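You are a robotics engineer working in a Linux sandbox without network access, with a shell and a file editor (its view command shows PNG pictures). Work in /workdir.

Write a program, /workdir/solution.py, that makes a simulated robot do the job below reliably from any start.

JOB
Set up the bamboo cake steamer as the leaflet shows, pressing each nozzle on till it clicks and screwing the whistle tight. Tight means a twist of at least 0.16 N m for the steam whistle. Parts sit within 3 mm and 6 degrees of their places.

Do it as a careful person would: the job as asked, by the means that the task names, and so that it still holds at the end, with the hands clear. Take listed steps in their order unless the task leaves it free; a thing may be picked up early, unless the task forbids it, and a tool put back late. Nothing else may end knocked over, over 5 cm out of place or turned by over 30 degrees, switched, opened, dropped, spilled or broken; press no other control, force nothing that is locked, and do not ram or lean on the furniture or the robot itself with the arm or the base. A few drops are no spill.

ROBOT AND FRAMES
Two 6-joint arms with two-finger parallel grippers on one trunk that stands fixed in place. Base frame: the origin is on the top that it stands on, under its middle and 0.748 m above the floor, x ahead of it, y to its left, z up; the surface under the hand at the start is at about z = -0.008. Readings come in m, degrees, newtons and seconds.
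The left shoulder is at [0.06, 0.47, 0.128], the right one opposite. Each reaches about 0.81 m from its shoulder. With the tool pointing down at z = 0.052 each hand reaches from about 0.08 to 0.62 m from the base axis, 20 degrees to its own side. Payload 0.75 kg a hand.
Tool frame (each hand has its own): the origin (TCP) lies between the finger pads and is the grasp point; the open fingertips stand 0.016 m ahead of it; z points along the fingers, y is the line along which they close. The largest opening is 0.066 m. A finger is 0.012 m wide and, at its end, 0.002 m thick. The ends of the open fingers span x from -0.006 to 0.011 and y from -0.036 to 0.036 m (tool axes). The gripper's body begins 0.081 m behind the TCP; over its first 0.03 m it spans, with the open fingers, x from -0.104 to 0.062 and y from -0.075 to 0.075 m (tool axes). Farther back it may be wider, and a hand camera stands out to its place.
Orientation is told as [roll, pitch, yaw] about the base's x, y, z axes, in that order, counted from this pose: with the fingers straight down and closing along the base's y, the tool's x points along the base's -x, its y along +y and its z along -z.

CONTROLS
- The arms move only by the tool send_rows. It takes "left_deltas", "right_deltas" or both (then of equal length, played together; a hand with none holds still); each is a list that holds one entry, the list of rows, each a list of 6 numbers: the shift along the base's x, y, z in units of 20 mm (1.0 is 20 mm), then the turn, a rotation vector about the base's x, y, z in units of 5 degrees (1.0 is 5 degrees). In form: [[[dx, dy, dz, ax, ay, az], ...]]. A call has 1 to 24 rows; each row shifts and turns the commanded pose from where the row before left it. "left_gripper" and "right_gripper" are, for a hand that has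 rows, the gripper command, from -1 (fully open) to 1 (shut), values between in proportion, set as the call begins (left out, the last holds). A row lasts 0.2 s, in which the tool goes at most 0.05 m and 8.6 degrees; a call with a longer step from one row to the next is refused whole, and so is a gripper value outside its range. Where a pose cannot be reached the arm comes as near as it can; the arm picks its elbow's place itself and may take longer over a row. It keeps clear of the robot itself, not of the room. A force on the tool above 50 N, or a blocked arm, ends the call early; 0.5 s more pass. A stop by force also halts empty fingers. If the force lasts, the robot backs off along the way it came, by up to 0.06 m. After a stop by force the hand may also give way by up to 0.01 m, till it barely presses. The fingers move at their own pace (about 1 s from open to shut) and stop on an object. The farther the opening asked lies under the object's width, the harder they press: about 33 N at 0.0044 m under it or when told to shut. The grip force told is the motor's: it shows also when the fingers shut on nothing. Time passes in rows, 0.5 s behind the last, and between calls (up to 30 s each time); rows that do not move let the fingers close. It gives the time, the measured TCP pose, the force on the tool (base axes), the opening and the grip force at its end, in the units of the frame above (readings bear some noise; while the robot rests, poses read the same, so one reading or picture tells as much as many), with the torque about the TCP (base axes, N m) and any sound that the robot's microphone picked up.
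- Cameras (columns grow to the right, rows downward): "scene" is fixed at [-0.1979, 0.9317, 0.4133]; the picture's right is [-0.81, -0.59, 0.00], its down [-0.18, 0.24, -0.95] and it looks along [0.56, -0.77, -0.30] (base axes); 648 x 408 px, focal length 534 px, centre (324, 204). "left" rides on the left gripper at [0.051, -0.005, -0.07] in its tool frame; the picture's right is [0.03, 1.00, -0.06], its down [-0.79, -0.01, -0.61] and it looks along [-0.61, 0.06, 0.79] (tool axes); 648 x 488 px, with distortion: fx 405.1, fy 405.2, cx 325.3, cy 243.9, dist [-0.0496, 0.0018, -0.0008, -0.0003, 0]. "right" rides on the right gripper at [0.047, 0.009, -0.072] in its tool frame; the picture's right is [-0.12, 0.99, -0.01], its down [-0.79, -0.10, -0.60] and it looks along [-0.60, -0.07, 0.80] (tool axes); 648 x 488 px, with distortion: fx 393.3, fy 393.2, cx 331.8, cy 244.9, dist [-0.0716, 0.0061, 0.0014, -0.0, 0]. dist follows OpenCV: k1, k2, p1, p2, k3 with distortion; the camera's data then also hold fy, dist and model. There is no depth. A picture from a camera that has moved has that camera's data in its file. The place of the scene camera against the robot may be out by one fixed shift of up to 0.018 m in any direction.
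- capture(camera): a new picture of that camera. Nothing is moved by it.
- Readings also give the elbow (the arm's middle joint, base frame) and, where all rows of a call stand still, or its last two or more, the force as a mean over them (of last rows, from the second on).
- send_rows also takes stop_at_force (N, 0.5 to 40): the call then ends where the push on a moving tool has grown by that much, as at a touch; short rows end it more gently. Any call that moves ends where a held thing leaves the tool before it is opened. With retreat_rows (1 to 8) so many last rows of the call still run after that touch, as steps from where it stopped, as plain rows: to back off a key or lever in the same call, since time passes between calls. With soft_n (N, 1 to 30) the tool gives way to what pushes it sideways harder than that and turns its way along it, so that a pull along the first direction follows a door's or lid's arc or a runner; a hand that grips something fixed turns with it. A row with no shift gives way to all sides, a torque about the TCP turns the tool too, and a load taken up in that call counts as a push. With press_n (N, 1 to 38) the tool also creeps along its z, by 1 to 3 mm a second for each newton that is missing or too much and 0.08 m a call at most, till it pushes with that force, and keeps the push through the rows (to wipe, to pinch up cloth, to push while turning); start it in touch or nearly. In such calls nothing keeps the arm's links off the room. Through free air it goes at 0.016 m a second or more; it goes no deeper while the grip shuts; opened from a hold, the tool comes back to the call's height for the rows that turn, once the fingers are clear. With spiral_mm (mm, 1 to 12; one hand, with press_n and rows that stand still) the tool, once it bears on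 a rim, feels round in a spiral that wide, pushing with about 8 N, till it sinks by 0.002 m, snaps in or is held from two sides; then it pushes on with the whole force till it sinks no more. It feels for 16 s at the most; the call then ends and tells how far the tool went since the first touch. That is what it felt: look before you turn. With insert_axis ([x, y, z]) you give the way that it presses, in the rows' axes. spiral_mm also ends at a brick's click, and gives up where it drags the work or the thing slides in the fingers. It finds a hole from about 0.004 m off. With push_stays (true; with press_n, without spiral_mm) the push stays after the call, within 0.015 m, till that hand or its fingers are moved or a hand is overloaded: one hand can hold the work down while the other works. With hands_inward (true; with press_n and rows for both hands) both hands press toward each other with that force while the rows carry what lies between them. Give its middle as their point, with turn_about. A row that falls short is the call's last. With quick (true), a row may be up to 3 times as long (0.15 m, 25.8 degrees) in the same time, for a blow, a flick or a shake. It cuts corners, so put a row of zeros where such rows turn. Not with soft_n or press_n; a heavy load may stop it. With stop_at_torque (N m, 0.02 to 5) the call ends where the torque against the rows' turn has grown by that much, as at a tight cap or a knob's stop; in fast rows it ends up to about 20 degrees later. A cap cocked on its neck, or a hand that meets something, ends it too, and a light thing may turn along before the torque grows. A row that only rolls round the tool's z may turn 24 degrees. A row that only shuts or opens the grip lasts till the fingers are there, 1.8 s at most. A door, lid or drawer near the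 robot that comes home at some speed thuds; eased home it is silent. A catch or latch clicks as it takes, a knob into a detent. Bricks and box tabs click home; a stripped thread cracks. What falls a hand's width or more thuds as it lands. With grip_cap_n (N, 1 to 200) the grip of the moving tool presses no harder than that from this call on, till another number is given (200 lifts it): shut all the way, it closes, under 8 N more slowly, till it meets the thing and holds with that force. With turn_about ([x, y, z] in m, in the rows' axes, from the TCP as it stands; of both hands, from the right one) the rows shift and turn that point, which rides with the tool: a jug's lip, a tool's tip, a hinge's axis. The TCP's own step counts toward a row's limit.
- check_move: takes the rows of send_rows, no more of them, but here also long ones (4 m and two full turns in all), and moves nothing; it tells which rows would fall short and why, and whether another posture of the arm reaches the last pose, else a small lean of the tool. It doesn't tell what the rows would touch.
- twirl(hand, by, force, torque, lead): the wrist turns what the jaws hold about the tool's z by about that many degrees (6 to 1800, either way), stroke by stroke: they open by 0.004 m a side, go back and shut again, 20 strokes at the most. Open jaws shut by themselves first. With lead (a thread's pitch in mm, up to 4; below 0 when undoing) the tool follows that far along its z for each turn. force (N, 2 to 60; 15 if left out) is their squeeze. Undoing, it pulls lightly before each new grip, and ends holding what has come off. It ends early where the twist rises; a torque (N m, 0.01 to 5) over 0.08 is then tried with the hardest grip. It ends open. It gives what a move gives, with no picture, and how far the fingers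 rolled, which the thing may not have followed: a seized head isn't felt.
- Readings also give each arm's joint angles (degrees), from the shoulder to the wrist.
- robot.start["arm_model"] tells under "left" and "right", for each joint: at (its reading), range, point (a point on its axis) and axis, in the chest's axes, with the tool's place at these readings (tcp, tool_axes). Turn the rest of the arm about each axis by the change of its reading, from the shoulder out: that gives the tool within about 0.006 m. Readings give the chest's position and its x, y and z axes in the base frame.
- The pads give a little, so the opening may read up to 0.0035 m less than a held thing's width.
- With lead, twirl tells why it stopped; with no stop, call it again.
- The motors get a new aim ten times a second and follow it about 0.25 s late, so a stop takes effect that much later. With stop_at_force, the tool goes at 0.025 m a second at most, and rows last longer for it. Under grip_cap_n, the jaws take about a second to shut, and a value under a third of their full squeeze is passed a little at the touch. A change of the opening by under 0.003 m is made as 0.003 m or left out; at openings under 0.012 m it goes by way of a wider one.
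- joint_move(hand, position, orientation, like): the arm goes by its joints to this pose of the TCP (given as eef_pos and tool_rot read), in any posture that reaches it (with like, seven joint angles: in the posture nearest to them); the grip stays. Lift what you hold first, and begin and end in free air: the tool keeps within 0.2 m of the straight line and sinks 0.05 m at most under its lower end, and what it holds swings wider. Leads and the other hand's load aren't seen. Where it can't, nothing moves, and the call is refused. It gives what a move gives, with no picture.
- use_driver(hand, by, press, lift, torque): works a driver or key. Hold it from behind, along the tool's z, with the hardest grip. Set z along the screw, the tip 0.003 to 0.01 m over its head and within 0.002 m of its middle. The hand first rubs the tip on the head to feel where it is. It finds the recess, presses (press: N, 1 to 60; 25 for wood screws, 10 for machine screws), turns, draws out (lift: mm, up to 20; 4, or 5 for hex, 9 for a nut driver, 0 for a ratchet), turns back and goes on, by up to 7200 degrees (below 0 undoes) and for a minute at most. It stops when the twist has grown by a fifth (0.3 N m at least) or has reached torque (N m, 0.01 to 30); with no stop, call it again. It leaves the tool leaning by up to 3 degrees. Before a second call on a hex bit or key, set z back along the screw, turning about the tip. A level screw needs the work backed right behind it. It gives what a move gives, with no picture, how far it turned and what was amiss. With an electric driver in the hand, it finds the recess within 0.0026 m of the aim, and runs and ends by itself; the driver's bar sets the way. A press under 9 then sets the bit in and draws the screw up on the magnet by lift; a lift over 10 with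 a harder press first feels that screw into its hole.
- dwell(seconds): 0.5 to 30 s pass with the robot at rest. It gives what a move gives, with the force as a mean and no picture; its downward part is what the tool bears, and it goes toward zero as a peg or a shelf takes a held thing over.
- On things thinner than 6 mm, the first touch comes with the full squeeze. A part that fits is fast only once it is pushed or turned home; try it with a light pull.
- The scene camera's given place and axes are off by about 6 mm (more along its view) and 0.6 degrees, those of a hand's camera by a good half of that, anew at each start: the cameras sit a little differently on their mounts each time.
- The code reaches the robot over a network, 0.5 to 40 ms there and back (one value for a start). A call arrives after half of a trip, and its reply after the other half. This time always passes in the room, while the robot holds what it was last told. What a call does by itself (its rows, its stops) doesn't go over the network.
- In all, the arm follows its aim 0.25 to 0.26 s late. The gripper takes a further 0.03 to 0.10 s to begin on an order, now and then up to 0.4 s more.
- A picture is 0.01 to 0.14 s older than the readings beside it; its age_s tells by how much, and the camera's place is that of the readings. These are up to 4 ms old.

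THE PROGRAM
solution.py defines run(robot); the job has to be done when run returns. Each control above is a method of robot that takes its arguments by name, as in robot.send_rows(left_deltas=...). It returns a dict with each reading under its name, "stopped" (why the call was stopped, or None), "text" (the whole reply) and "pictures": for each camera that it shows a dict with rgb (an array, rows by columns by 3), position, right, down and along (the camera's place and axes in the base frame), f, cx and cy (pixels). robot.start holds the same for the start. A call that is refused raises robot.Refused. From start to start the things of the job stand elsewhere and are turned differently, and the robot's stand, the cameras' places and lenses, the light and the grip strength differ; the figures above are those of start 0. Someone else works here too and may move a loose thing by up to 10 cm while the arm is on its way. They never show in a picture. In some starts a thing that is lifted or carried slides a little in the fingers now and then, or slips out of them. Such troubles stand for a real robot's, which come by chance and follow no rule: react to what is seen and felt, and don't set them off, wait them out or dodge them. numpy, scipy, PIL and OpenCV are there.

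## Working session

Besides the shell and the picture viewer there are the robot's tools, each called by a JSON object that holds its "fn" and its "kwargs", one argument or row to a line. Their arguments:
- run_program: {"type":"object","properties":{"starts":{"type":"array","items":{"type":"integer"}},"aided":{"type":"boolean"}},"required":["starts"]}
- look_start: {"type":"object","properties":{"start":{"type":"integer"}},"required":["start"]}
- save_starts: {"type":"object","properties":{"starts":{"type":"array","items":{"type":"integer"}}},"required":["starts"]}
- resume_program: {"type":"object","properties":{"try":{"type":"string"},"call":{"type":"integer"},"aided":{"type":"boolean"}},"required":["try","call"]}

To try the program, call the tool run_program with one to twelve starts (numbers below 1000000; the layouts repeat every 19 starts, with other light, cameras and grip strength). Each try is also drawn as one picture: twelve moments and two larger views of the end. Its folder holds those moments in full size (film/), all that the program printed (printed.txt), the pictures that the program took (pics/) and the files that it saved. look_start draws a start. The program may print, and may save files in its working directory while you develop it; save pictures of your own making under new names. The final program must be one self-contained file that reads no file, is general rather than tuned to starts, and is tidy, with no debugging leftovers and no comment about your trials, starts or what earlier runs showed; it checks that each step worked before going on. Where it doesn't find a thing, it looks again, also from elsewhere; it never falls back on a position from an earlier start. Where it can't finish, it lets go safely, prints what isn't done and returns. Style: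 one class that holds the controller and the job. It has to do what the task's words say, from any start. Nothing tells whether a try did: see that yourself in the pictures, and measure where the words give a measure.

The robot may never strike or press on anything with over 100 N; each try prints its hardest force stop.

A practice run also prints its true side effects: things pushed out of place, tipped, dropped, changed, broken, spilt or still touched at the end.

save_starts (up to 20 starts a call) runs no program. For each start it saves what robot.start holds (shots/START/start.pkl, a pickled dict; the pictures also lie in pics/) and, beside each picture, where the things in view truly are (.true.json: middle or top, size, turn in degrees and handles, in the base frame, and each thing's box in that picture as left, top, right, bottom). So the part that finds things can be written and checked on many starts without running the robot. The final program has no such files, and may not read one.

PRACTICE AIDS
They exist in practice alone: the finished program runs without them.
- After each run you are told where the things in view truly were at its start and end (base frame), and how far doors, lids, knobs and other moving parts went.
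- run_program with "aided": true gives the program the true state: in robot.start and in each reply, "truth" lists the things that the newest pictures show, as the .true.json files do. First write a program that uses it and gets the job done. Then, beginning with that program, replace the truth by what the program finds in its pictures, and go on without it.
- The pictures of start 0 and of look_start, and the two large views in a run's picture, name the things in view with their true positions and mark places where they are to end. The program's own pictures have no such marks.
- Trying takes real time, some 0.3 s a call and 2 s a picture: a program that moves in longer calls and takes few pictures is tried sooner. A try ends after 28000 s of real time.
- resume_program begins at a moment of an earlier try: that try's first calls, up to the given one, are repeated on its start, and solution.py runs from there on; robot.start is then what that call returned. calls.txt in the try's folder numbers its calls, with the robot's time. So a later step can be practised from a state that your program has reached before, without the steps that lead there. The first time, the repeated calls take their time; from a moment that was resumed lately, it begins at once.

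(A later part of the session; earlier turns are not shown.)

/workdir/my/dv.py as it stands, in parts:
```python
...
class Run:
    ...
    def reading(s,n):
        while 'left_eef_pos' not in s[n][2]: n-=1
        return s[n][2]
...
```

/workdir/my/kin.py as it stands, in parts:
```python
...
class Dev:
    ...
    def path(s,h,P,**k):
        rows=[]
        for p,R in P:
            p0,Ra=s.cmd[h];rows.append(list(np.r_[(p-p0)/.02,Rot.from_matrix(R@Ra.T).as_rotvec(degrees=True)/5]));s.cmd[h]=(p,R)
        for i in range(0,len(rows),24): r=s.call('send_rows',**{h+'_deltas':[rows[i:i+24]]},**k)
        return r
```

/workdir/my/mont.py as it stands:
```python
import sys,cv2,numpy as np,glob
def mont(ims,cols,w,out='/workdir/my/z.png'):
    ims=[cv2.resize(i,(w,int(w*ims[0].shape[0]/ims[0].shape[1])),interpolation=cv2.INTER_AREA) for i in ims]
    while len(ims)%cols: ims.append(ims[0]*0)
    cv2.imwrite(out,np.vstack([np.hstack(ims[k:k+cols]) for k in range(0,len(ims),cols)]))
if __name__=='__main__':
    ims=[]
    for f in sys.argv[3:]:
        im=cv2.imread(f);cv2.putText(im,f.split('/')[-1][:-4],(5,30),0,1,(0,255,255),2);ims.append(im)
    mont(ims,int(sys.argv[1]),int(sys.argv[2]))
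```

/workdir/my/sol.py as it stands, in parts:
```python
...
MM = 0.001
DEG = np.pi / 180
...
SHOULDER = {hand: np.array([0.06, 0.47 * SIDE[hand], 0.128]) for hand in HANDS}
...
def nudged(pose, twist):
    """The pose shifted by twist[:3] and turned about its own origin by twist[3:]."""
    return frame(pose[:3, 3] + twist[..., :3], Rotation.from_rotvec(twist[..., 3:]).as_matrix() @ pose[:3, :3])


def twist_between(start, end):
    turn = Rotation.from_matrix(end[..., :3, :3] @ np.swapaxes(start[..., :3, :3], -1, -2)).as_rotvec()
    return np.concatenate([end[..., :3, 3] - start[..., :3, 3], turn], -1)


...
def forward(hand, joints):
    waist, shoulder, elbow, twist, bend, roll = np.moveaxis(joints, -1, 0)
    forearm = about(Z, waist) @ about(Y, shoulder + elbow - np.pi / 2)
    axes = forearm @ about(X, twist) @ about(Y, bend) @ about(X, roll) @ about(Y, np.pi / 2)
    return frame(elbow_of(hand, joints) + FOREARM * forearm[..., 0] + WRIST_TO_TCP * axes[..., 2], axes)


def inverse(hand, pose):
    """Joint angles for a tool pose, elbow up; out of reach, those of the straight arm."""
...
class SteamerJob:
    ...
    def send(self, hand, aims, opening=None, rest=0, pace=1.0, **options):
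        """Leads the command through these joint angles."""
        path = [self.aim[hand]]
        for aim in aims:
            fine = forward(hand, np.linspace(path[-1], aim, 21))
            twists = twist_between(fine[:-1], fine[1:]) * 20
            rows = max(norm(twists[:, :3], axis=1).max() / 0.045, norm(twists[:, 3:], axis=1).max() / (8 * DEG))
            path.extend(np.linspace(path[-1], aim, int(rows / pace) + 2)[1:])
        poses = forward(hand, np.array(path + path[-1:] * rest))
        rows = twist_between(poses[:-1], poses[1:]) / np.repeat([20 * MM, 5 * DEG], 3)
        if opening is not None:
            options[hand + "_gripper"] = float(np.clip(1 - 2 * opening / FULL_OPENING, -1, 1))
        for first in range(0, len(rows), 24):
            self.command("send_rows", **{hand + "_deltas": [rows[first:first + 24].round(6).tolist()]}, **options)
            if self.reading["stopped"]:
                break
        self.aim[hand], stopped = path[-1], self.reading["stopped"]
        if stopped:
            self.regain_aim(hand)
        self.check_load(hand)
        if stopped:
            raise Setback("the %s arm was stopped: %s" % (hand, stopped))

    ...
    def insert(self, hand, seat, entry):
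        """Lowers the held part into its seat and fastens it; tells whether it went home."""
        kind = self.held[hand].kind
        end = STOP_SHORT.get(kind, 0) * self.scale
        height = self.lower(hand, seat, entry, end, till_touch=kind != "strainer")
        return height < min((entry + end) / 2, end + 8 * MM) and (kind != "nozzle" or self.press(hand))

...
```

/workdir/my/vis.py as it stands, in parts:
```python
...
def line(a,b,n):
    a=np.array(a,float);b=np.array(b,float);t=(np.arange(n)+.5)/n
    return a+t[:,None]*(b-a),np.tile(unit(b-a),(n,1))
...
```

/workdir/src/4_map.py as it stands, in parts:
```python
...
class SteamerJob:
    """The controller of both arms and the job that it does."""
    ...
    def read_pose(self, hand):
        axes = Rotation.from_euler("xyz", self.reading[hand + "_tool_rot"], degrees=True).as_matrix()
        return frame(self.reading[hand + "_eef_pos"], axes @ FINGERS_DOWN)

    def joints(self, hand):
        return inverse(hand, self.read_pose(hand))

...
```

```bash
cd /workdir && cat my/hooks.py my/m9.py my/mk.py my/dv.py my/ev.py my/ed.py my/build.sh
```

```text
def hook(name,after):
    f=getattr(SteamerJob,name)
    def w(J,*a,**k):
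        pre=after(J,*a,**k);next(pre);r=f(J,*a,**k)
        try: pre.send(r)
        except StopIteration: pass
        return r
    setattr(SteamerJob,name,w)
_U=np.repeat([MM,DEG],3)
def _plan(J,part,st):
    t=_tm.time();r=yield
    note('PLAN',part.kind,(J.state[part.slot]*[1000,1000,1/DEG]).astype(int),round(part.lean/DEG),'st',st,r.hand[0],'tilt %.0f'%(np.arccos(-r.pick[2,2].clip(-1,1))/DEG),*(('via',(r.by_way_of.place[:2,3]*1000).astype(int),round(r.by_way_of.lean/DEG)) if r.by_way_of else ()))
def _note_load(J,v,load):
    g=load.grasp;r=yield;note(' load m%.2f %.2f'%v.load_merit,twist_between(g,load.grasp)/_U,'w %.1f/%.1f'%(v.opening*1000,load.width*1000),'tilt %.0f'%(np.arccos(-J.tool(v.hand)[2,2].clip(-1,1))/DEG))
def _look(J,h,*a,**k):
    b=J.state[J.boiler.slot];v=yield;note('  look',h[0],(J.state[J.boiler.slot]-b)*[1000,1000,1/DEG] if v.boiler_seen else '-',' '.join(p.kind[:3] for p in v.parts),[len(J.parts(k))-len(J.lacking(k)) for k in ORDER])
def _command(J,c,**k):
    yield;r=J.reading
    if r['stopped'] or r.get('heard'): note(' EVENT',r['stopped'],r.get('heard'))
def _lower(J,h,*a,**k):
    r=yield;note(' lower %.1f F'%(r*1000),J.reading[h+'_contact_force'])
def _in_place(J,v,st):
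    r=yield;note(' check',J.stacks[st][-1],r,'m%.2f q%.2f'%v.check[:2],v.check[2]/_U)
def _supply(J,k):
    _R.snap('supply');yield
def _fit(J,*a):
    _R.snap('fit');yield
for _n in'plan note_load look command lower in_place supply fit'.split(): hook(_n,globals()['_'+_n])
_si=Setback.__init__
def _init(s,*a): note('SETBACK',*a);_si(s,*a)
Setback.__init__=_init
def txt(J):
    t=[l for l in J.reading['text'].split('\n') if not l.startswith(('left_','right_','chest','time_s','truth'))];note('TEXT',' | '.join(t)[:700])
def main(J):
    if not RESUME: J.survey()
    J.assemble()
"""mk.py main_file [run_dir call] -> solution.py with dev wrapper"""
import sys,glob,pickle,base64
s=''.join(open(f).read() for f in sorted(glob.glob('/workdir/src/[0-9]*.py')));open('/workdir/my/sol.py','w').write(s)
if sys.argv[1]!='final':
    s+=open('/workdir/my/devhead.py').read()+open('/workdir/my/hooks.py').read()+open(sys.argv[1]).read()
    if len(sys.argv)>2:
        S=pickle.load(open(sys.argv[2]+'/snaps.pkl','rb'));n=int(sys.argv[3]);k=[k for k in S if isinstance(k,tuple) and k[1]==n] or [n]
        s+='\nRESUME=(%d,%r)\n'%(n,base64.b64encode(S[k[0]]))
compile(s,'s','exec');open('/workdir/solution.py','w').write(s)
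import sys,pickle,glob,zlib,os;sys.path.insert(0,'/workdir/my')
from sol import *
from mont import mont
np.set_printoptions(suppress=True,linewidth=220,precision=1)
class Run:
    def __init__(s,name):
        s.d=sorted(glob.glob('/workdir/runs/'+name+('' if 'start' in name else '*')))[0];s.log=pickle.load(open(s.d+'/log.pkl','rb'))
        s.n0=len(open(s.d+'/calls.txt').readlines())-len(s.log)+1
        fs=sorted(glob.glob(s.d+'/pics/*.png'),key=lambda f:int(f.split('/')[-1].split('_')[0]));cs=[i+s.n0 for i,l in enumerate(s.log) if l[0]=='capture']
        s.files=dict(zip(cs[::-1],fs[::-1]));s.snaps=None
    def __getitem__(s,n): return s.log[n-s.n0]
    def reading(s,n):
        while 'left_eef_pos' not in s[n][2]: n-=1
        return s[n][2]
    def job(s,n):
        """the job as it stood just before capture n; its robot gives that picture"""
        s.snaps=s.snaps or pickle.load(open(s.d+'/snaps.pkl','rb'));h=s[n][1]['camera']
        J=SteamerJob(Record(start=s.reading(n),capture=lambda camera:dict(pictures={h:dict(s[n][2]['pictures'][h],rgb=cv2.imread(s.files[n])[:,:,::-1])})))
        d=pickle.loads(zlib.decompress(s.snaps[n-1]));J.__dict__.update(d);J.unseen=J.unseen.astype(float);return J,h
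def label(im,t): im=im.copy();cv2.putText(im,str(t),(5,30),0,1,(0,255,255),2);return im
def dots(im,v,P,col=(255,255,0),r=1):
    for u in project(v,P):
        if abs(u).max()<2000: cv2.circle(im,tuple(np.round(u).astype(int)),r,col,-1)
if __name__=='__main__':
    R=Run(sys.argv[2])
    if sys.argv[1]=='p': mont([label(cv2.imread(R.files[int(n)]),n) for n in sys.argv[5:]],int(sys.argv[3]),int(sys.argv[4]))
    if sys.argv[1]=='o':
        ims=[]
        for n in map(int,sys.argv[5:]):
            J,h=R.job(n);v=J.look(h);im=label(cv2.imread(R.files[n]),n);P=J.to_view(v,J.pose_of(J.boiler));dots(im,v,carry(P,boiler_edges(J.stacks,inv(P)[:3,3])[0]),(255,0,255))
            for k,P in [(p.kind,J.pose_of(p)) for p in J.parts()]+([(J.held[h].kind,J.tool(h)@J.held[h].grasp)] if J.held[h] else []):
                P=J.to_view(v,P);dots(im,v,carry(P,round_edges(k,inv(P)[:3,3])[0]))
            ims.append(im)
        mont(ims,int(sys.argv[3]),int(sys.argv[4]))
    if sys.argv[1]=='t':
        J=SteamerJob(Record(start=None))
        for i in range(max(int(sys.argv[3]),R.n0+1),min(int(sys.argv[4])+1,R.n0+len(R.log))):
            n,k,r,d=R[i]
            if n=='capture': print(i,'capture');continue
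            h=k.get('hand') or ('left' if 'left_deltas' in k else 'right');J.reading=r;J.state=d['state'];T=J.tool(h)
            aim=R[i+1][3]['aim'][h] if i+1<R.n0+len(R.log) else None
            print(i,'/'.join([x for x in d['stack'] if x not in('move','send','glide')][-2:]),h[0],carry(T,PAD)[0]*1000,'y%.0f'%(heading(T[:3,1])/DEG-90),'F',np.array(r[h+'_contact_force']).round().astype(int),'T',r[h+'_torque'][2],'w%.1f'%(J.opening(h)*1000),int(r[h+'_finger_force']),('lead %s'%((aim-J.joints(h))/DEG).round(1) if aim is not None and 'l' in sys.argv[5:] else ''),{a:b for a,b in r.items() if not a.startswith(('left','right','chest','time_s','text','pictures','truth')) and b} or '')
"""short digest of dev.txt"""
import sys,glob,re
for d in sorted(glob.glob('/workdir/runs/'+sys.argv[1]+('' if 'start' in sys.argv[1] else '*'))):
    L=open(d+'/dev.txt').read().split('\n');print('==',d.split('/')[-1],'plans',sum('PLAN' in l for l in L),'looks',sum(' look ' in l for l in L),'snaps',sum('snap' in l for l in L))
    for l in L:
        x=[float(a) for a in re.findall(r'-?\d+\.\d*',l)]
        if 'SETBACK' in l or 'NOTE' in l or ('EVENT' in l and 'None snap' not in l) or ('check' in l and 'False' in l) or (' load' in l and (max(x[:2])<.45 or max(map(abs,x[2:5]))>2.5 or abs(x[6])>5)): print(re.sub(' +',' ',l)[:200])
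import glob
def _find(a):
    fs=[f for f in sorted(glob.glob('/workdir/src/*.py')) if a in open(f).read()]
    assert len(fs)==1 and open(fs[0]).read().count(a)==1,('match',a[:70],fs)
    return fs[0],open(fs[0]).read()
def rep(a,b):
    f,s=_find(a);open(f,'w').write(s.replace(a,b))
def fn(name,new,method=False):
    """replace a whole function or method"""
    ind='    ' if method else '';a='\n'+ind+'def '+name+'(';f,s=_find(a);i=s.index(a)+1;L=s[i:].split('\n');k=1
    while k<len(L) and (L[k].strip()=='' or L[k].startswith(ind+'    ')): k+=1
    if new.strip():
        while L[k-1].strip()=='': k-=1
        s=s[:i]+new.strip('\n')+'\n'+'\n'.join(L[k:])
    else: s=s[:i]+'\n'.join(L[k:])
    open(f,'w').write(s)
def me(name,new): fn(name,new,True)
cd /workdir; cat src/[0-9]*.py > my/sol.py
```

```bash
cd /workdir && python my/ev.py 019; ls runs/019_start4 | head -30
```

```text
== 019_start4 plans 25 looks 65 snaps 2
[97] check whistle False m0.77 q0.79 [-0.2 0.3 4.3 0.1 -0. 0. ]
[111] check whistle False m0.79 q0.80 [ 0. -0.3 4. 0.1 -0. -0. ]
[145] SETBACK the fingers missed the nozzle
[153] SETBACK the fingers missed the nozzle
[220] SETBACK the fingers missed the nozzle
[248] SETBACK the fingers missed the nozzle
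[292] SETBACK the fingers missed the nozzle
[339] load m0.00 0.82 [-10.6 0. 2.4 -0. -0. 0. ] w 25.3/28.5 tilt 20
[404] SETBACK the nozzle can't be brought to its place
[433] SETBACK the fingers missed the nozzle
[473] SETBACK the nozzle isn't where it was
[488] SETBACK the fingers missed the nozzle
== 019_start8 plans 26 looks 91 snaps 4
[111] check whistle False m0.68 q0.67 [ 0.1 -0.6 3.9 0.1 -0.2 0. ]
[212] SETBACK the nozzle doesn't go home
[430] SETBACK the tube isn't where it was
[506] check strainer False m0.20 q0.25 [-0.3 -0.7 1.4 -1.5 1.4 -0. ]
[525] check strainer False m0.12 q0.13 [ 0.5 1.3 -0.4 1.7 0.2 0. ]
[547] check strainer False m0.38 q0.29 [ 0.7 0.5 -2. -2.4 -0.5 0. ]
[566] check strainer False m0.00 q0.22 [-1. 0.4 1.9 -0.8 1.9 0. ]
[578] load m0.00 0.00 [0. 0. 0. 0. 0. 0.] w 15.0/16.0 tilt 25
[578] SETBACK the lid can't be made out in the fingers
[598] load m0.00 0.00 [0. 0. 0. 0. 0. 0.] w 14.8/16.0 tilt 5
[598] SETBACK the lid can't be made out in the fingers
[620] load m0.00 0.00 [0. 0. 0. 0. 0. 0.] w 15.0/16.0 tilt 4
[620] SETBACK the lid can't be made out in the fingers
[641] load m0.00 0.00 [0. 0. 0. 0. 0. 0.] w 14.8/16.0 tilt 5
[641] SETBACK the lid can't be made out in the fingers
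[662] load m0.00 0.00 [0. 0. 0. 0. 0. 0.] w 14.8/16.0 tilt 5
[662] SETBACK the lid can't be made out in the fingers
[683] load m0.00 0.00 [0. 0. 0. 0. 0. 0.] w 14.8/16.0 tilt 5
[683] SETBACK the lid can't be made out in the fingers
[704] load m0.00 0.00 [0. 0. 0. 0. 0. 0.] w 15.0/16.0 tilt 5
[704] SETBACK the lid can't be made out in the fingers
calls.txt
dev.txt
film
film.png
log.pkl
pics
printed.txt
snaps.pkl
solution.py
```

```bash
cd /workdir && cat my/devhead.py; head -60 runs/019_start4/dev.txt | cut -c1-170; python my/dv.py t 019_start4 98 155
```

```text
# ---- dev wrapper
import pickle as _pk, time as _tm, traceback as _tb, base64 as _b64, zlib as _zl, sys as _sys
np.set_printoptions(suppress=True,linewidth=200,precision=1)
class Logged:
    def __init__(s,robot):
        s.r=robot;s.start=robot.start;s.Refused=robot.Refused;s.log=[('start',{},s.strip(robot.start),None)];s.job=None;s.n0=0;s.snaps={}
    def strip(s,r):
        r=dict(r);r['pictures']={c:{k:v for k,v in p.items() if k!='rgb'} for c,p in r.get('pictures',{}).items()};return r
    def __getattr__(s,n):
        def call(**k):
            if n=='capture': s.snap()
            r=getattr(s.r,n)(**k);f=_sys._getframe(1);st=[]
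            while f and f.f_code.co_name!='run': st.append(f.f_code.co_name);f=f.f_back
            s.log.append((n,k,s.strip(r),dict(aim=dict(s.job.aim),stack=[x for x in st[::-1] if x not in('command','w','main')],state=s.job.state[:32].copy())));return r
        return call
    def n(s): return s.n0+len(s.log)-1
    def snap(s,tag=None):
        d={k:v for k,v in s.job.__dict__.items() if k not in('robot','reading','last_view')}
        d['unseen']=d['unseen'].astype(np.float16)
        d['last_view']={h:Record(**{k:getattr(v,k) for k in('usable','focal','centre','lens','opening','hand','joints')}) for h,v in s.job.last_view.items()}
        s.snaps[s.n() if tag is None else (tag,s.n())]=_zl.compress(_pk.dumps(d),1)
_LOG=open('dev.txt','w');_R=None
def note(*a): print('[%d]'%_R.n(),*a,file=_LOG,flush=True)
def run(robot):
    global _R
    R=_R=Logged(robot);J=R.job=SteamerJob(R);t=_tm.process_time()
    if RESUME:
        R.n0=RESUME[0];J.__dict__.update(_pk.loads(_zl.decompress(_b64.b64decode(RESUME[1]))));J.unseen=J.unseen.astype(float)
    try: main(J)
    except Exception: print(_tb.format_exc()[-420:])
    R.snap('end');print('calls',R.n(),'cpu %.0f'%(_tm.process_time()-t))
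    _pk.dump(R.log,open('log.pkl','wb'));_pk.dump(R.snaps,open('snaps.pkl','wb'))
RESUME=None
[58] PLAN whistle [ 536  369 -169] 96 st 4 l tilt 41 via [315  95] 0
[60]   look l - whi [0, 0, 0, 0, 0]
[68]  load m0.77 0.77 [-0.7 -0.1 -0.6  0.  -0.4  0. ] w 16.5/17.9 tilt 55
[68]   look l -  [-1, 0, 0, 0, 0]
[74]  lower -1.4 F [-2.3, 4.8, 3.7]
[77]   look l [-0.   0.3  0. ] whi [0, 0, 0, 0, 0]
[77] PLAN whistle [314  93   0] 0 st 4 l tilt 10
[79]   look l [-0.4  0.4  0. ] tub whi [0, 0, 0, 0, 0]
[87]  load m0.68 0.68 [-0.1  0.  -0.2  0.  -0.1 -0. ] w 25.3/26.1 tilt 9
[87]   look l [ 0.1 -0.1 -0. ]  [-1, 0, 0, 0, 0]
[94]  lower 3.4 F [-7.4, 10.3, 6.4]
[97]   look l [ 0. -0. -0.]  [0, 0, 0, 0, 0]
[97]  check whistle False m0.77 q0.79 [-0.2  0.3  4.3  0.1 -0.   0. ]
[99]   look l [ 0.1 -0.1 -0. ]  [0, 0, 0, 0, 0]
[111]   look l [ 0.1 -0.1 -0. ]  [0, 0, 0, 0, 0]
[111]  check whistle False m0.79 q0.80 [ 0.  -0.3  4.   0.1 -0.  -0. ]
[111] PLAN nozzle [ 344 -513    0] 0 st 0 r tilt 0
[114]   look r - noz [0, 0, 0, 0, 0]
[122]  load m0.71 0.71 [-0.2 -0.1 -0.2 -0.   0.  -0. ] w 27.4/28.4 tilt 0
[122]   look r [ 0.1 -0.1  0. ] lid [0, -1, 0, 0, 0]
[126]  lower 8.3 F [-2.3, -0.2, 4.2]
[131]  EVENT None snap
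[135]   look r [ 0. -0.  0.] lid [0, 0, 0, 0, 0]
[135]  check nozzle True m0.70 q0.69 [-0.4 -0.2  1.1 -0.   0.2 -0. ]
[135] PLAN nozzle [476 291   0] 0 st 3 l tilt 20
[138]   look l - noz [0, 0, 0, 0, 0]
[145] SETBACK the fingers missed the nozzle
[145] PLAN nozzle [476 291   0] 0 st 3 l tilt 20
[147]   look l - noz [0, 0, 0, 0, 0]
[153] SETBACK the fingers missed the nozzle
[153] PLAN nozzle [477 293   0] 0 st 3 l tilt 0 via [240  -9] 0
[155]   look l - noz [0, 0, 0, 0, 0]
[163]  load m0.73 0.73 [ 0.1 -0.1  0.   0.   0.   0. ] w 27.2/28.5 tilt 0
[163]   look l - str [0, -1, 0, 0, 0]
[168]  lower 0.2 F [-1.7, 3.1, 6.2]
[171]   look l [-0.  0. -0.] noz tub str [0, 0, 0, 0, 0]
[171] PLAN nozzle [244 -10   0] 0 st 3 l tilt 20
[173]   look l - noz [0, 0, 0, 0, 0]
[182]  load m0.83 0.83 [ 0.2 -0.1  0.1  0.  -0.1  0. ] w 27.2/28.5 tilt 20
[182]   look l [-0.1  0.3  0. ] str [0, -1, 0, 0, 0]
[186]  lower 9.6 F [-4.0, 5.6, -2.2]
[190]  load m0.83 0.83 [-0.  -0.   0.   0.  -0.1  0. ] w 27.2/28.5 tilt 20
[190]   look l [-0.2  0.2  0. ] str [0, -1, 0, 0, 0]
[195]  lower 9.3 F [1.8, -1.4, 7.3]
[199]  load m0.84 0.84 [-0.  -0.  -0.   0.  -0.1  0. ] w 27.2/28.5 tilt 20
[199]   look l [-0.1  0.1  0. ] str [0, -1, 0, 0, 0]
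[204]  lower 5.9 F [-5.5, 6.6, -2.5]
[208]  EVENT None snap
[212]   look l [-0.1  0.   0. ] tub str [0, 0, 0, 0, 0]
[212]  check nozzle True m0.87 q0.88 [-0.2 -0.5  0.9 -0.2  0.5 -0. ]
[212] PLAN nozzle [236 133   0] 0 st 2 l tilt 30
[214]   look l [-0.  0.  0.] noz str [0, 0, 0, 0, 0]
[220] SETBACK the fingers missed the nozzle
[220] PLAN nozzle [236 133   0] 0 st 2 l tilt 0 via [270 -54] 0
[222]   look l [0.1 0.  0. ] noz [0, 0, 0, 0, 0]
[230]  load m0.76 0.76 [ 0.  -0.1 -0.1 -0.   0.1 -0. ] w 27.7/28.4 tilt 0
[230]   look l -  [0, -1, 0, 0, 0]
[237]  lower -0.9 F [-3.4, 7.4, 3.4]
[240]   look l [0. 0. 0.] noz [0, 0, 0, 0, 0]
[240] PLAN nozzle [275 -53   0] 0 st 2 l tilt 30
98 tighten/travel l [390.4  14.  148.5] y-47 F [-4  4 -1] T 0.01 w50.3 0  
99 capture
100 persist/tighten l [405.9  -0.7  80.7] y-47 F [ 6 -7  1] T 0.0 w50.3 0  
101 tighten/settle l [404.9  -2.3  79.6] y38 F [-2  2  0] T 0.01 w50.3 0  
102 tighten/settle l [406.6   2.   71.7] y38 F [ 4 -7  3] T -0.05 w50.3 0  
103 tighten/settle l [407.9   1.2  71.5] y38 F [ 3 -4  5] T 0.01 w49.8 0  
104 tighten/set_grip l [408.6  -0.6  71.3] y38 F [  7 -10   4] T 0.04 w25.1 32  
105 persist/tighten l [408.1  -0.7  71.3] y9 F [ 8 -9  4] T 0.27 w24.9 33  
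106 persist/tighten l [407.9  -0.7  71.2] y4 F [ 9 -9  2] T 0.27 w24.8 32  
107 persist/tighten l [407.6  -1.   71.3] y-0 F [11 -8  1] T 0.29 w24.8 33  
108 persist/tighten l [407.4  -1.   71.3] y-5 F [ 8 -6  0] T 0.21 w24.8 32  
109 withdraw/set_grip l [403.2  -3.3  71.3] y-7 F [ 1 -2 -2] T -0.01 w54.7 0  
110 tighten/withdraw l [380.4  -1.9 139.5] y-7 F [ 5 -6  2] T 0.0 w54.7 0  
111 capture
112 park/travel l [302.5 512.9 247. ] y10 F [3 1 1] T 0.05 w54.7 0  
113 pick/travel r [ 329.8 -509.9   84.1] y-14 F [ 1 -1  2] T 0.03 w50.0 0  
114 capture
115 supply/pick r [ 345.8 -514.4   41.7] y-14 F [1 0 2] T 0.0 w44.0 0  
116 supply/pick r [ 344.8 -514.2   19.5] y-14 F [ 1 -1  2] T 0.04 w44.0 0  
117 pick/settle r [ 344.8 -512.8   11.5] y-14 F [1 0 2] T 0.0 w44.0 0  
118 pick/set_grip r [ 344.9 -512.1   11.2] y-14 F [-1  0  4] T 0.01 w27.6 33  
119 supply/pick r [ 343.4 -512.7   47.8] y-14 F [ 0  0 -4] T 0.02 w27.6 32  
120 bring/travel r [ 398.4 -250.1  130.2] y28 F [-3 -3 -2] T 0.02 w27.4 33  
121 fit/bring r [ 398.  -247.8  115.1] y28 F [1 0 0] T -0.01 w27.4 33  
122 capture
123 insert/lower r [ 398.2 -247.9  102.5] y28 F [1 0 1] T 0.01 w27.4 32  
124 insert/lower r [ 397.4 -248.5   96. ] y28 F [0 0 2] T 0.06 w27.4 33  
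125 insert/lower r [ 397.7 -248.9   89.3] y28 F [ 0 -1  9] T 0.01 w27.6 33  
126 lower/bear r [ 397.7 -249.    89.2] y28 F [-2  0  4] T 0.04 w27.6 32  
127 press/bear r [ 397.8 -249.    88.8] y28 F [ 0 -1 10] T -0.02 w27.4 33  
128 press/bear r [ 397.7 -249.2   87.2] y28 F [ 0  0 13] T 0.03 w27.4 32  
129 press/bear r [ 397.3 -249.4   86.1] y28 F [ 1  2 18] T 0.02 w27.4 32  
130 press/bear r [ 397.4 -249.5   85.4] y28 F [ 2  2 25] T 0.01 w27.4 33  
131 press/bear r [ 397.5 -249.5   81.4] y28 F [ 8  6 29] T 0.05 w27.4 32  {'heard': 'snap'}
132 press/bear r [ 397.4 -249.5   81.5] y28 F [ 4  3 21] T 0.11 w27.4 33  
133 withdraw/set_grip r [ 401.  -256.4   81.9] y28 F [ 5 -5 21] T -0.01 w43.5 0  
134 fit/withdraw r [ 381.9 -260.   149.9] y28 F [ 1  0 -2] T -0.01 w44.5 0  
135 capture
136 park/travel r [ 300.8 -512.7  248.5] y-10 F [ 3 -1  2] T -0.04 w44.5 0  
137 pick/travel l [484.8 291.3  82.4] y0 F [-6  3 -1] T -0.03 w49.8 0  
138 capture
139 supply/pick l [487.3 290.   41. ] y-0 F [1 0 2] T 0.0 w44.8 0  
140 supply/pick l [479.  293.2  15.9] y0 F [ 4 -1  0] T -0.03 w44.8 0  
141 pick/settle l [477.3 293.5  12.3] y0 F [ 7 -1  3] T 0.01 w44.7 0  
142 pick/settle l [476.9 292.5  12.4] y0 F [6 0 4] T -0.02 w44.7 0  
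143 pick/set_grip l [475.2 290.2  13.1] y-0 F [ 1 -1  0] T 0.0 w34.4 33  
144 withdraw/set_grip l [475.2 290.4  13.1] y-0 F [ 2  0 -1] T -0.01 w44.4 0  
145 pick/withdraw l [480.3 290.5  78.7] y0 F [ 0  0 -2] T 0.02 w44.4 0  
146 pick/travel l [482.7 290.2  82.4] y0 F [-1  0 -2] T 0.0 w50.4 0  
147 capture
148 supply/pick l [486.7 292.3  39.6] y-0 F [0 0 2] T 0.0 w44.4 0  
149 supply/pick l [479.9 296.1  14.8] y0 F [ 5 -2  1] T -0.03 w44.4 0  
150 pick/settle l [477.4 293.1  12.2] y-0 F [ 4 -1  0] T -0.03 w44.4 0  
151 pick/set_grip l [476.7 292.6   9.4] y-0 F [3 0 0] T 0.01 w41.0 33  
152 withdraw/set_grip l [476.6 292.3   9.4] y-0 F [ 4 -1  0] T 0.02 w44.9 0  
153 pick/withdraw l [482.5 292.3  75.1] y-0 F [ 2 -1 -2] T 0.0 w44.9 0  
154 pick/travel l [458.6 292.9  80.7] y-0 F [ 6 -2  0] T 0.0 w50.0 0  
155 capture
```

View /workdir/runs/019_start4/film.png

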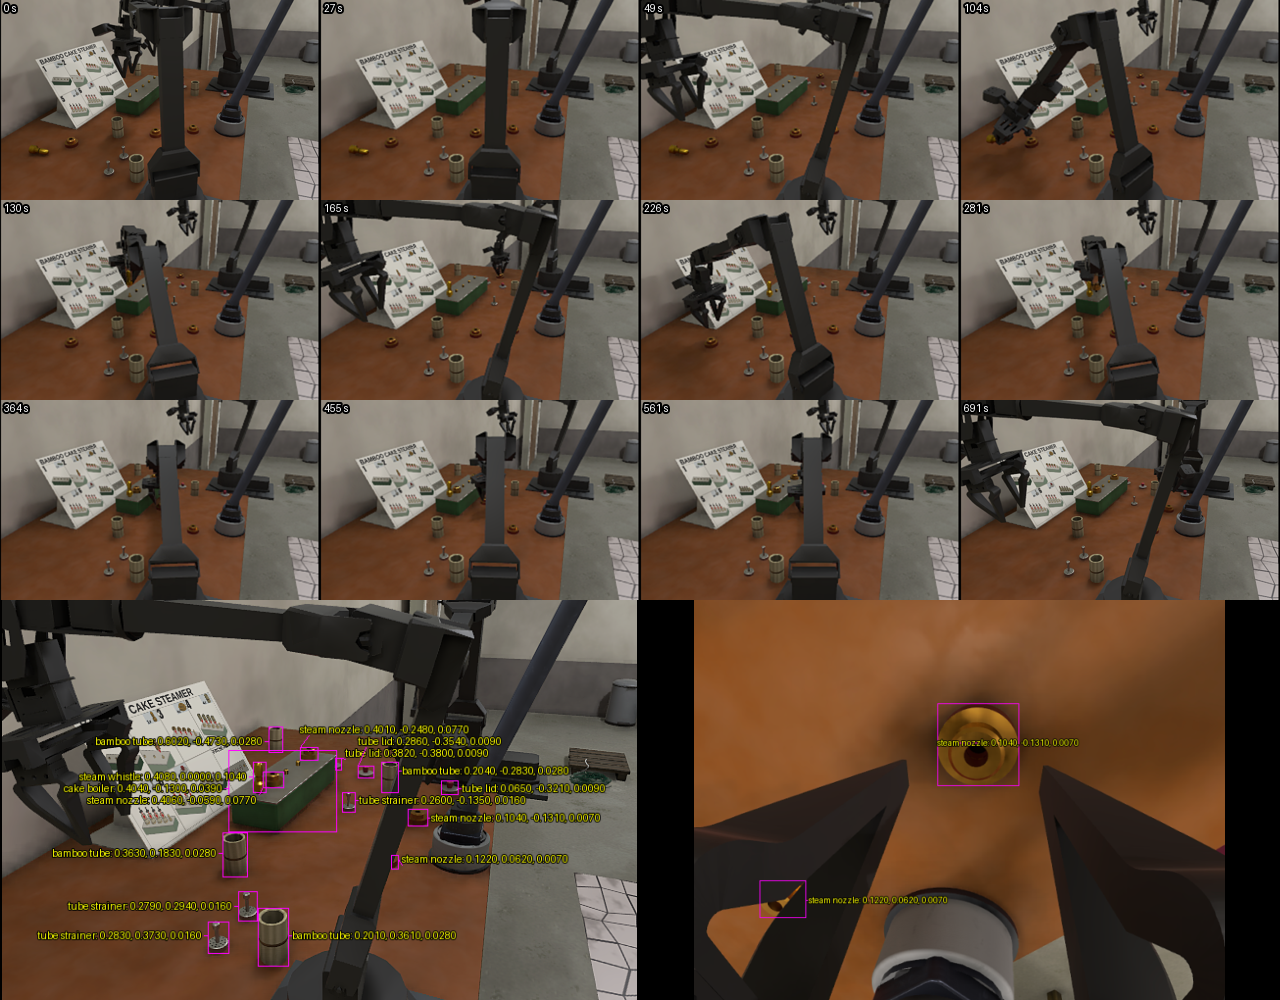

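```bash
cd /workdir && python my/dv.py t 019_start4 85 109 l | cut -c1-160; python - <<'E'
import sys;sys.path.insert(0,'my')
from dv import *
R=Run('019_start4')
for i in range(98,109):
    n,k,r,d=R[i]
    if n!='capture': print(i,r['left_joint angles'],r['left_eef_pos'],r['left_tool_rot'],len(k['left_deltas'][0]),(R[i+1][3]['aim']['left']/DEG).round(1))
print(R[100][3]['state'][:15]/np.r_[[DEG]*6,[MM]*3,[DEG]*6])
E
```

```text
85 bring/travel l [405.6  -1.6 124.7] y-47 F [-5  6 -3] T -0.03 w25.3 32 lead [ 0.1 -1.3  0.5  0.  -0.4  0.3] 
86 fit/bring l [405.7  -1.6 105.3] y-47 F [ 6 -7  0] T -0.01 w25.3 33 lead [ 0.2 -3.9  1.3  0.  -1.   0.2] 
87 capture
88 insert/lower l [407.2  -3.1 100.8] y-47 F [ 5 -6  0] T -0.01 w25.3 33 lead [ 0.2 -3.7  0.9  0.  -0.7 -0.1] 
89 insert/lower l [405.7  -0.2  94.4] y-47 F [ 5 -7  1] T -0.01 w25.3 33 lead [ 0.1 -3.4  0.8  0.1 -0.7 -0.2] 
90 insert/lower l [405.3  -0.2  80.5] y-47 F [-2  1  2] T -0.01 w25.3 32 lead [ 0.1 -0.8  0.7  0.  -0.6 -0.1] 
91 insert/lower l [405.5  -0.1  80.7] y-47 F [ 5 -7  3] T -0.02 w25.3 32 lead [ 0.1 -2.4 -0.   0.1  0.  -0. ] 
92 insert/lower l [405.3  -0.1  80.4] y-47 F [-7 10  2] T -0.01 w25.3 33 lead [ 0.  -0.3 -0.2  0.1 -0.3 -0.1] 
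93 insert/lower l [405.3  -0.3  80.3] y-47 F [-4  3 15] T 0.0 w25.3 33 lead [ 0.  -0.1  0.3  0.1 -0.8 -0.2] 
94 lower/bear l [405.4  -0.1  80.5] y-47 F [-7 10  6] T -0.05 w25.3 33 lead [-0.  -1.3 -0.4 -0.  -1.1 -0.1] 
95 withdraw/set_grip l [405.8  -1.8  80.6] y-47 F [-4  4 -1] T 0.02 w42.3 0 lead [-0.  -1.2 -0.5  0.2 -0.5 -0.1] 
96 fit/withdraw l [386.3  19.8 144.3] y-47 F [ 6 -6  1] T 0.03 w42.3 0 lead [-0.  -3.   0.3  0.1  0.2 -0.1] 
97 capture
98 tighten/travel l [390.4  14.  148.5] y-47 F [-4  4 -1] T 0.01 w50.3 0 lead [ 0.2 -1.8  1.8 -0.1 -1.2  0.3] 
99 capture
100 persist/tighten l [405.9  -0.7  80.7] y-47 F [ 6 -7  1] T 0.0 w50.3 0 lead [ 0.1 -2.9  0.3  0.  -0.2 -0.1] 
101 tighten/settle l [404.9  -2.3  79.6] y38 F [-2  2  0] T 0.01 w50.3 0 lead [ 0.1 -0.4 -1.   0.2  0.6 -0.3] 
102 tighten/settle l [406.6   2.   71.7] y38 F [ 4 -7  3] T -0.05 w50.3 0 lead [-0.2 -1.9 -1.1  0.4  0.6 -0.2] 
103 tighten/settle l [407.9   1.2  71.5] y38 F [ 3 -4  5] T 0.01 w49.8 0 lead [-0.4 -2.2  0.1  0.2 -0.5 -0.3] 
104 tighten/set_grip l [408.6  -0.6  71.3] y38 F [  7 -10   4] T 0.04 w25.1 32 lead [-0.3 -1.7 -1.   0.   0.8 -0.1] 
105 persist/tighten l [408.1  -0.7  71.3] y9 F [ 8 -9  4] T 0.27 w24.9 33 lead [-0.3 -2.8  0.4 -0.3 -0.3  1.2] 
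106 persist/tighten l [407.9  -0.7  71.2] y4 F [ 9 -9  2] T 0.27 w24.8 32 lead [-0.4 -2.9  0.5 -0.1 -0.2  1.2] 
107 persist/tighten l [407.6  -1.   71.3] y-0 F [11 -8  1] T 0.29 w24.8 33 lead [-0.5 -2.7  0.2 -0.1  0.1  1.4] 
108 persist/tighten l [407.4  -1.   71.3] y-5 F [ 8 -6  0] T 0.21 w24.8 32 lead [-0.5 -2.6 -0.1 -0.3  0.1  1.5] 
109 withdraw/set_grip l [403.2  -3.3  71.3] y-7 F [ 1 -2 -2] T -0.01 w54.7 0 lead [-0.2 -2.7  0.1 -0.  -0.2 -0. ] 
98 [52.3, 42.1, 0.0, 37.6, 5.3, 94.0, 0.3] [0.3895, 0.0138, 0.167] [-5.3, -6.3, -52.3] 2 [-52.1  40.4  39.2  -5.4  93.   -0. ]
100 [51.9, 48.5, 0.0, 38.7, 5.5, 86.9, -0.4] [0.4053, -0.002, 0.0995] [-5.5, -6.0, -52.0] 6 [-51.8  45.6  38.9  -5.5  86.7   0.3]
101 [53.4, 56.0, 0.0, 24.3, 1.1, 98.2, 85.4] [0.4043, -0.0005, 0.0967] [-1.5, 0.9, 31.8] 13 [-53.4  55.8  23.   -0.8  98.9 -85.7]
102 [53.1, 56.1, 0.0, 25.7, 1.2, 97.7, 85.6] [0.406, 0.0035, 0.0887] [-0.5, 1.1, 32.4] 1 [-53.2  54.3  24.4  -0.8  98.4 -85.9]
103 [53.1, 55.3, 0.0, 27.4, 0.8, 96.2, 85.7] [0.4072, 0.0028, 0.0885] [-1.2, 0.7, 32.5] 1 [-53.5  53.1  27.5  -0.6  95.7 -86. ]
104 [53.2, 54.8, 0.0, 28.4, 0.7, 95.0, 85.8] [0.4077, 0.0011, 0.0883] [-1.9, 0.5, 32.6] 1 [-53.5  53.1  27.5  -0.6  95.7 -86. ]
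105 [53.0, 51.3, 0.0, 35.2, 1.4, 89.5, 57.0] [0.4077, 0.0, 0.0886] [-4.1, -1.1, 4.0] 5 [-53.3  48.4  35.7  -1.6  89.2 -55.9]
106 [52.9, 50.7, 0.0, 36.3, 1.8, 88.6, 52.1] [0.4076, -0.0002, 0.0887] [-4.6, -1.3, -0.8] 1 [-53.4  47.7  36.9  -1.9  88.3 -50.9]
107 [52.9, 50.0, 0.0, 37.7, 2.0, 87.5, 47.1] [0.4073, -0.0006, 0.0889] [-5.0, -1.9, -5.6] 1 [-53.4  47.2  38.   -2.1  87.5 -45.8]
108 [52.9, 49.5, 0.0, 38.6, 2.1, 86.7, 42.2] [0.407, -0.0008, 0.089] [-5.1, -2.5, -10.5] 1 [-53.4  46.9  38.6  -2.4  86.7 -40.8]
[-1.6  0.8 -0.   5.1  0.9 -6.9  3.  -4.2  0.8  0.4 -0.7 -0.  -0.3 -0.1 -0.1]
```

```bash
cd /workdir && python - <<'E'
import sys;sys.path.insert(0,'my')
from dv import *
R=Run('019_start4');J=SteamerJob(Record(start=None))
for i in range(83,103):
    n,k,r,d=R[i]
    if n!='capture':
        J.reading=r;a=R[i+1][3]['aim']['left']
        print(i,np.array(r['left_joint angles'])[[1,3,5]],(J.joints('left')/DEG)[[1,2,4]],len(k['left_deltas'][0]),(a/DEG)[[1,2,4]],twist_between(J.read_pose('left'),forward('left',a))/np.repeat([MM,DEG],3),r['time_s'])
print(R[101][2]['text'])
E
```

```text
83 [ 21.9 102.7  44.2] [ 21.9 102.7  44.2] 1 [ 21.4 102.6  44.1] [ 1.8 -0.6  3.7 -0.4 -0.4  0.3] 127.3
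84 [ 18.3 100.4  50.5] [ 18.3 100.4  50.4] 3 [15.7 99.6 50.8] [ 4.  -5.1 24.7 -2.5 -1.7  0. ] 128.5
85 [42.5 41.9 84.6] [42.4 42.  84.4] 6 [41.1 42.5 84. ] [ 0.8  1.  11.2 -1.  -0.9 -0.2] 130.2
86 [42.4 45.7 81. ] [42.3 45.8 80.9] 2 [38.4 47.1 79.9] [ 0.5  2.3 33.  -2.8 -2.3  0. ] 131.1
88 [41.5 48.4 77.9] [41.4 48.4 77.8] 1 [37.7 49.4 77.1] [ 0.8  2.  32.9 -2.7 -2.1  0.3] 132.1
89 [41.1 50.1 77. ] [41.1 50.1 77. ] 1 [37.7 50.9 76.3] [ 1.   1.3 30.4 -2.6 -2.   0.4] 132.9
90 [41.8 51.4 75.6] [41.9 51.4 75.6] 1 [41.  52.1 75. ] [ 0.8  0.8  4.7 -0.6 -0.5  0.2] 133.7
91 [41.2 52.7 74.4] [41.2 52.7 74.3] 1 [38.8 52.7 74.3] [ 1.1 -0.1 24.4 -1.8 -1.5  0.1] 134.4
92 [41.4 52.3 74.8] [41.5 52.2 74.8] 1 [41.2 52.  74.5] [ 1.6 -1.3  4.4 -0.6 -0.5  0.1] 135.1
93 [41.4 52.4 74.6] [41.4 52.3 74.6] 1 [41.3 52.6 73.8] [ 1.5 -1.  -0.5 -0.4 -0.4  0.3] 135.8
94 [41.3 52.4 74.6] [41.3 52.4 74.6] 3 [40.1 52.  73.5] [ 3.3 -4.4 16.  -2.1 -1.6  0.2] 136.9
95 [41.3 52.4 74.2] [41.3 52.5 74. ] 1 [40.1 52.  73.5] [ 2.8 -2.8 15.8 -1.6 -1.5  0.1] 137.8
96 [32.8 55.3 79.7] [32.8 55.4 79.7] 6 [29.8 55.7 79.9] [-2.7  3.3 26.9 -1.9 -1.5  0.1] 139.5
98 [42.1 37.6 94. ] [42.2 37.4 94.1] 2 [40.4 39.2 93. ] [ 0.2  2.4  8.  -1.  -0.6 -0. ] 140.9
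100 [48.5 38.7 86.9] [48.5 38.6 86.9] 6 [45.6 38.9 86.7] [ 1.6  0.3 28.4 -2.2 -1.8  0.2] 142.7
101 [56.  24.3 98.2] [56.2 24.1 98.3] 13 [55.8 23.  98.9] [ 1.6  0.1  9.2 -0.6 -0.7  0.4] 145.9
102 [56.1 25.7 97.7] [56.2 25.5 97.8] 1 [54.3 24.4 98.4] [ 0.5 -1.6 24.9 -1.7 -1.7  0.1] 146.6
time_s: 145.9
left_eef_pos: [0.4043, -0.0005, 0.0967]
left_tool_rot: [-1.5, 0.9, 31.8]
left_contact_force: [-1.7, 1.7, 0.1]
left_torque: [-0.05, 0.02, 0.01]
left_gripper_width: 0.0503
left_finger_force: 0.0
left_joint angles: [53.4, 56.0, 0.0, 24.3, 1.1, 98.2, 85.4]
left_elbow: [0.2281, 0.2429, 0.2461]
right_eef_pos: [0.3063, -0.5123, 0.2578]
right_tool_rot: [0.1, 10.1, -9.4]
right_contact_force: [2.9, -0.4, 1.4]
right_torque: [0.05, 0.11, 0.04]
right_gripper_width: 0.0659
right_finger_force: 0.0
right_joint angles: [-9.7, -14.0, 0.0, 100.0, 0.0, 104.1, -0.4]
right_elbow: [0.0459, -0.4681, 0.434]
left joints allow a turn about the tool's z of: [260.0, -90.0]
chest position: [0.0001, -0.0001, 0.1281]
chest axes: [[1.0, 0.0, 0.0], [0.0, 1.0, 0.0], [0.0, 0.0, 1.0]]
```

```bash
cd /workdir && ls runs | tr '\n' ' ' | cut -c1-1500; python -c "import matplotlib; print(matplotlib.__version__)"; cat > my/fr3.py <<'E'
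import sys;sys.path.insert(0,'my')
from dv import *
def data(name):
    R=Run(name);J=SteamerJob(Record(start=None));out=[];prev={}
    for i in range(R.n0+1,R.n0+len(R.log)-1):
        n,k,r,d=R[i]
        if n!='send_rows': continue
        h='left' if 'left_deltas' in k else 'right';J.reading=r;q=J.joints(h);a=R[i+1][3]['aim'][h]
        J.reading=R.reading(i-1);q0=J.joints(h)
        rows=np.array(k[h+'_deltas'][0]);nz=[x for x in rows if abs(x).max()>0]
        if not nz or r['stopped']: continue
        tw=nz[-1]*np.repeat([20*MM,5*DEG],3);P=nudged(forward(h,a),-tw);last=a-inverse(h,P)
        out.append(Record(i=i,h=h,q=q,a=a,dq=q-q0,last=last,n=len(nz),stack=d['stack'],F=np.array(r[h+'_contact_force']),w=r[h+'_finger_force']))
    return out
if __name__=='__main__':
    im=np.full((900,1400,3),255,np.uint8)
    for c,name in enumerate(sys.argv[1:]):
        D=data(name)
        for d in D:
            if any(x in d.stack for x in('bear','press','tighten')) or d.F[2]>5: continue
            reach=norm(forward(d.h,d.q)[:2,3]-SHOULDER[d.h][:2])
            for row,(j,sc,y0) in enumerate(((1,90,60),(2,110,700))):
                if abs(d.dq[j])>0.4*DEG and (d.n==1 or (d.dq[j]*d.last[j]>0 and abs(d.last[j])>.5*DEG)):
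                    x=int(c*700+(d.h=='right')*350+(reach-.15)*650);y=int(y0-(d.a-d.q)[j]/DEG*sc)
                    cv2.circle(im,(x,y),2 if abs(d.last[j])>3*DEG else 3,(255,0,0) if d.dq[j]>0 else (0,0,255),1 if abs(d.last[j])>3*DEG else -1)
    for k in range(5): cv2.line(im,(0,60+90*k),(1400,60+90*k),(200,200,200),1)
    for k in(-1,0,1): cv2.line(im,(0,700+110*k),(1400,700+110*k),(200,200,200),1)
    for k in range(4): cv2.line(im,(350*k,0),(350*k,900),(0,0,0),1)
    cv2.imwrite('my/z.png',im)
E
python my/fr3.py 019_start4 019_start8
```

```text
002_start3 003_start3 004_start1 004_start12 004_start4 004_start8 005_start1 006_start1 007_start100 007_start101 007_start102 007_start104 007_start109 007_start110 007_start112 007_start95 007_start96 007_start97 007_start98 007_start99 008_start112 009_start100 010_start100 011_start100 012_start4 012_start8 013_start4 013_start8 014_start8 015_start4 015_start8 016_start4 017_start8 018_start8 019_start4 019_start8 Traceback (most recent call last):
  File "<string>", line 1, in <module>
    import matplotlib; print(matplotlib.__version__)
    ^^^^^^^^^^^^^^^^^
ModuleNotFoundError: No module named 'matplotlib'
```

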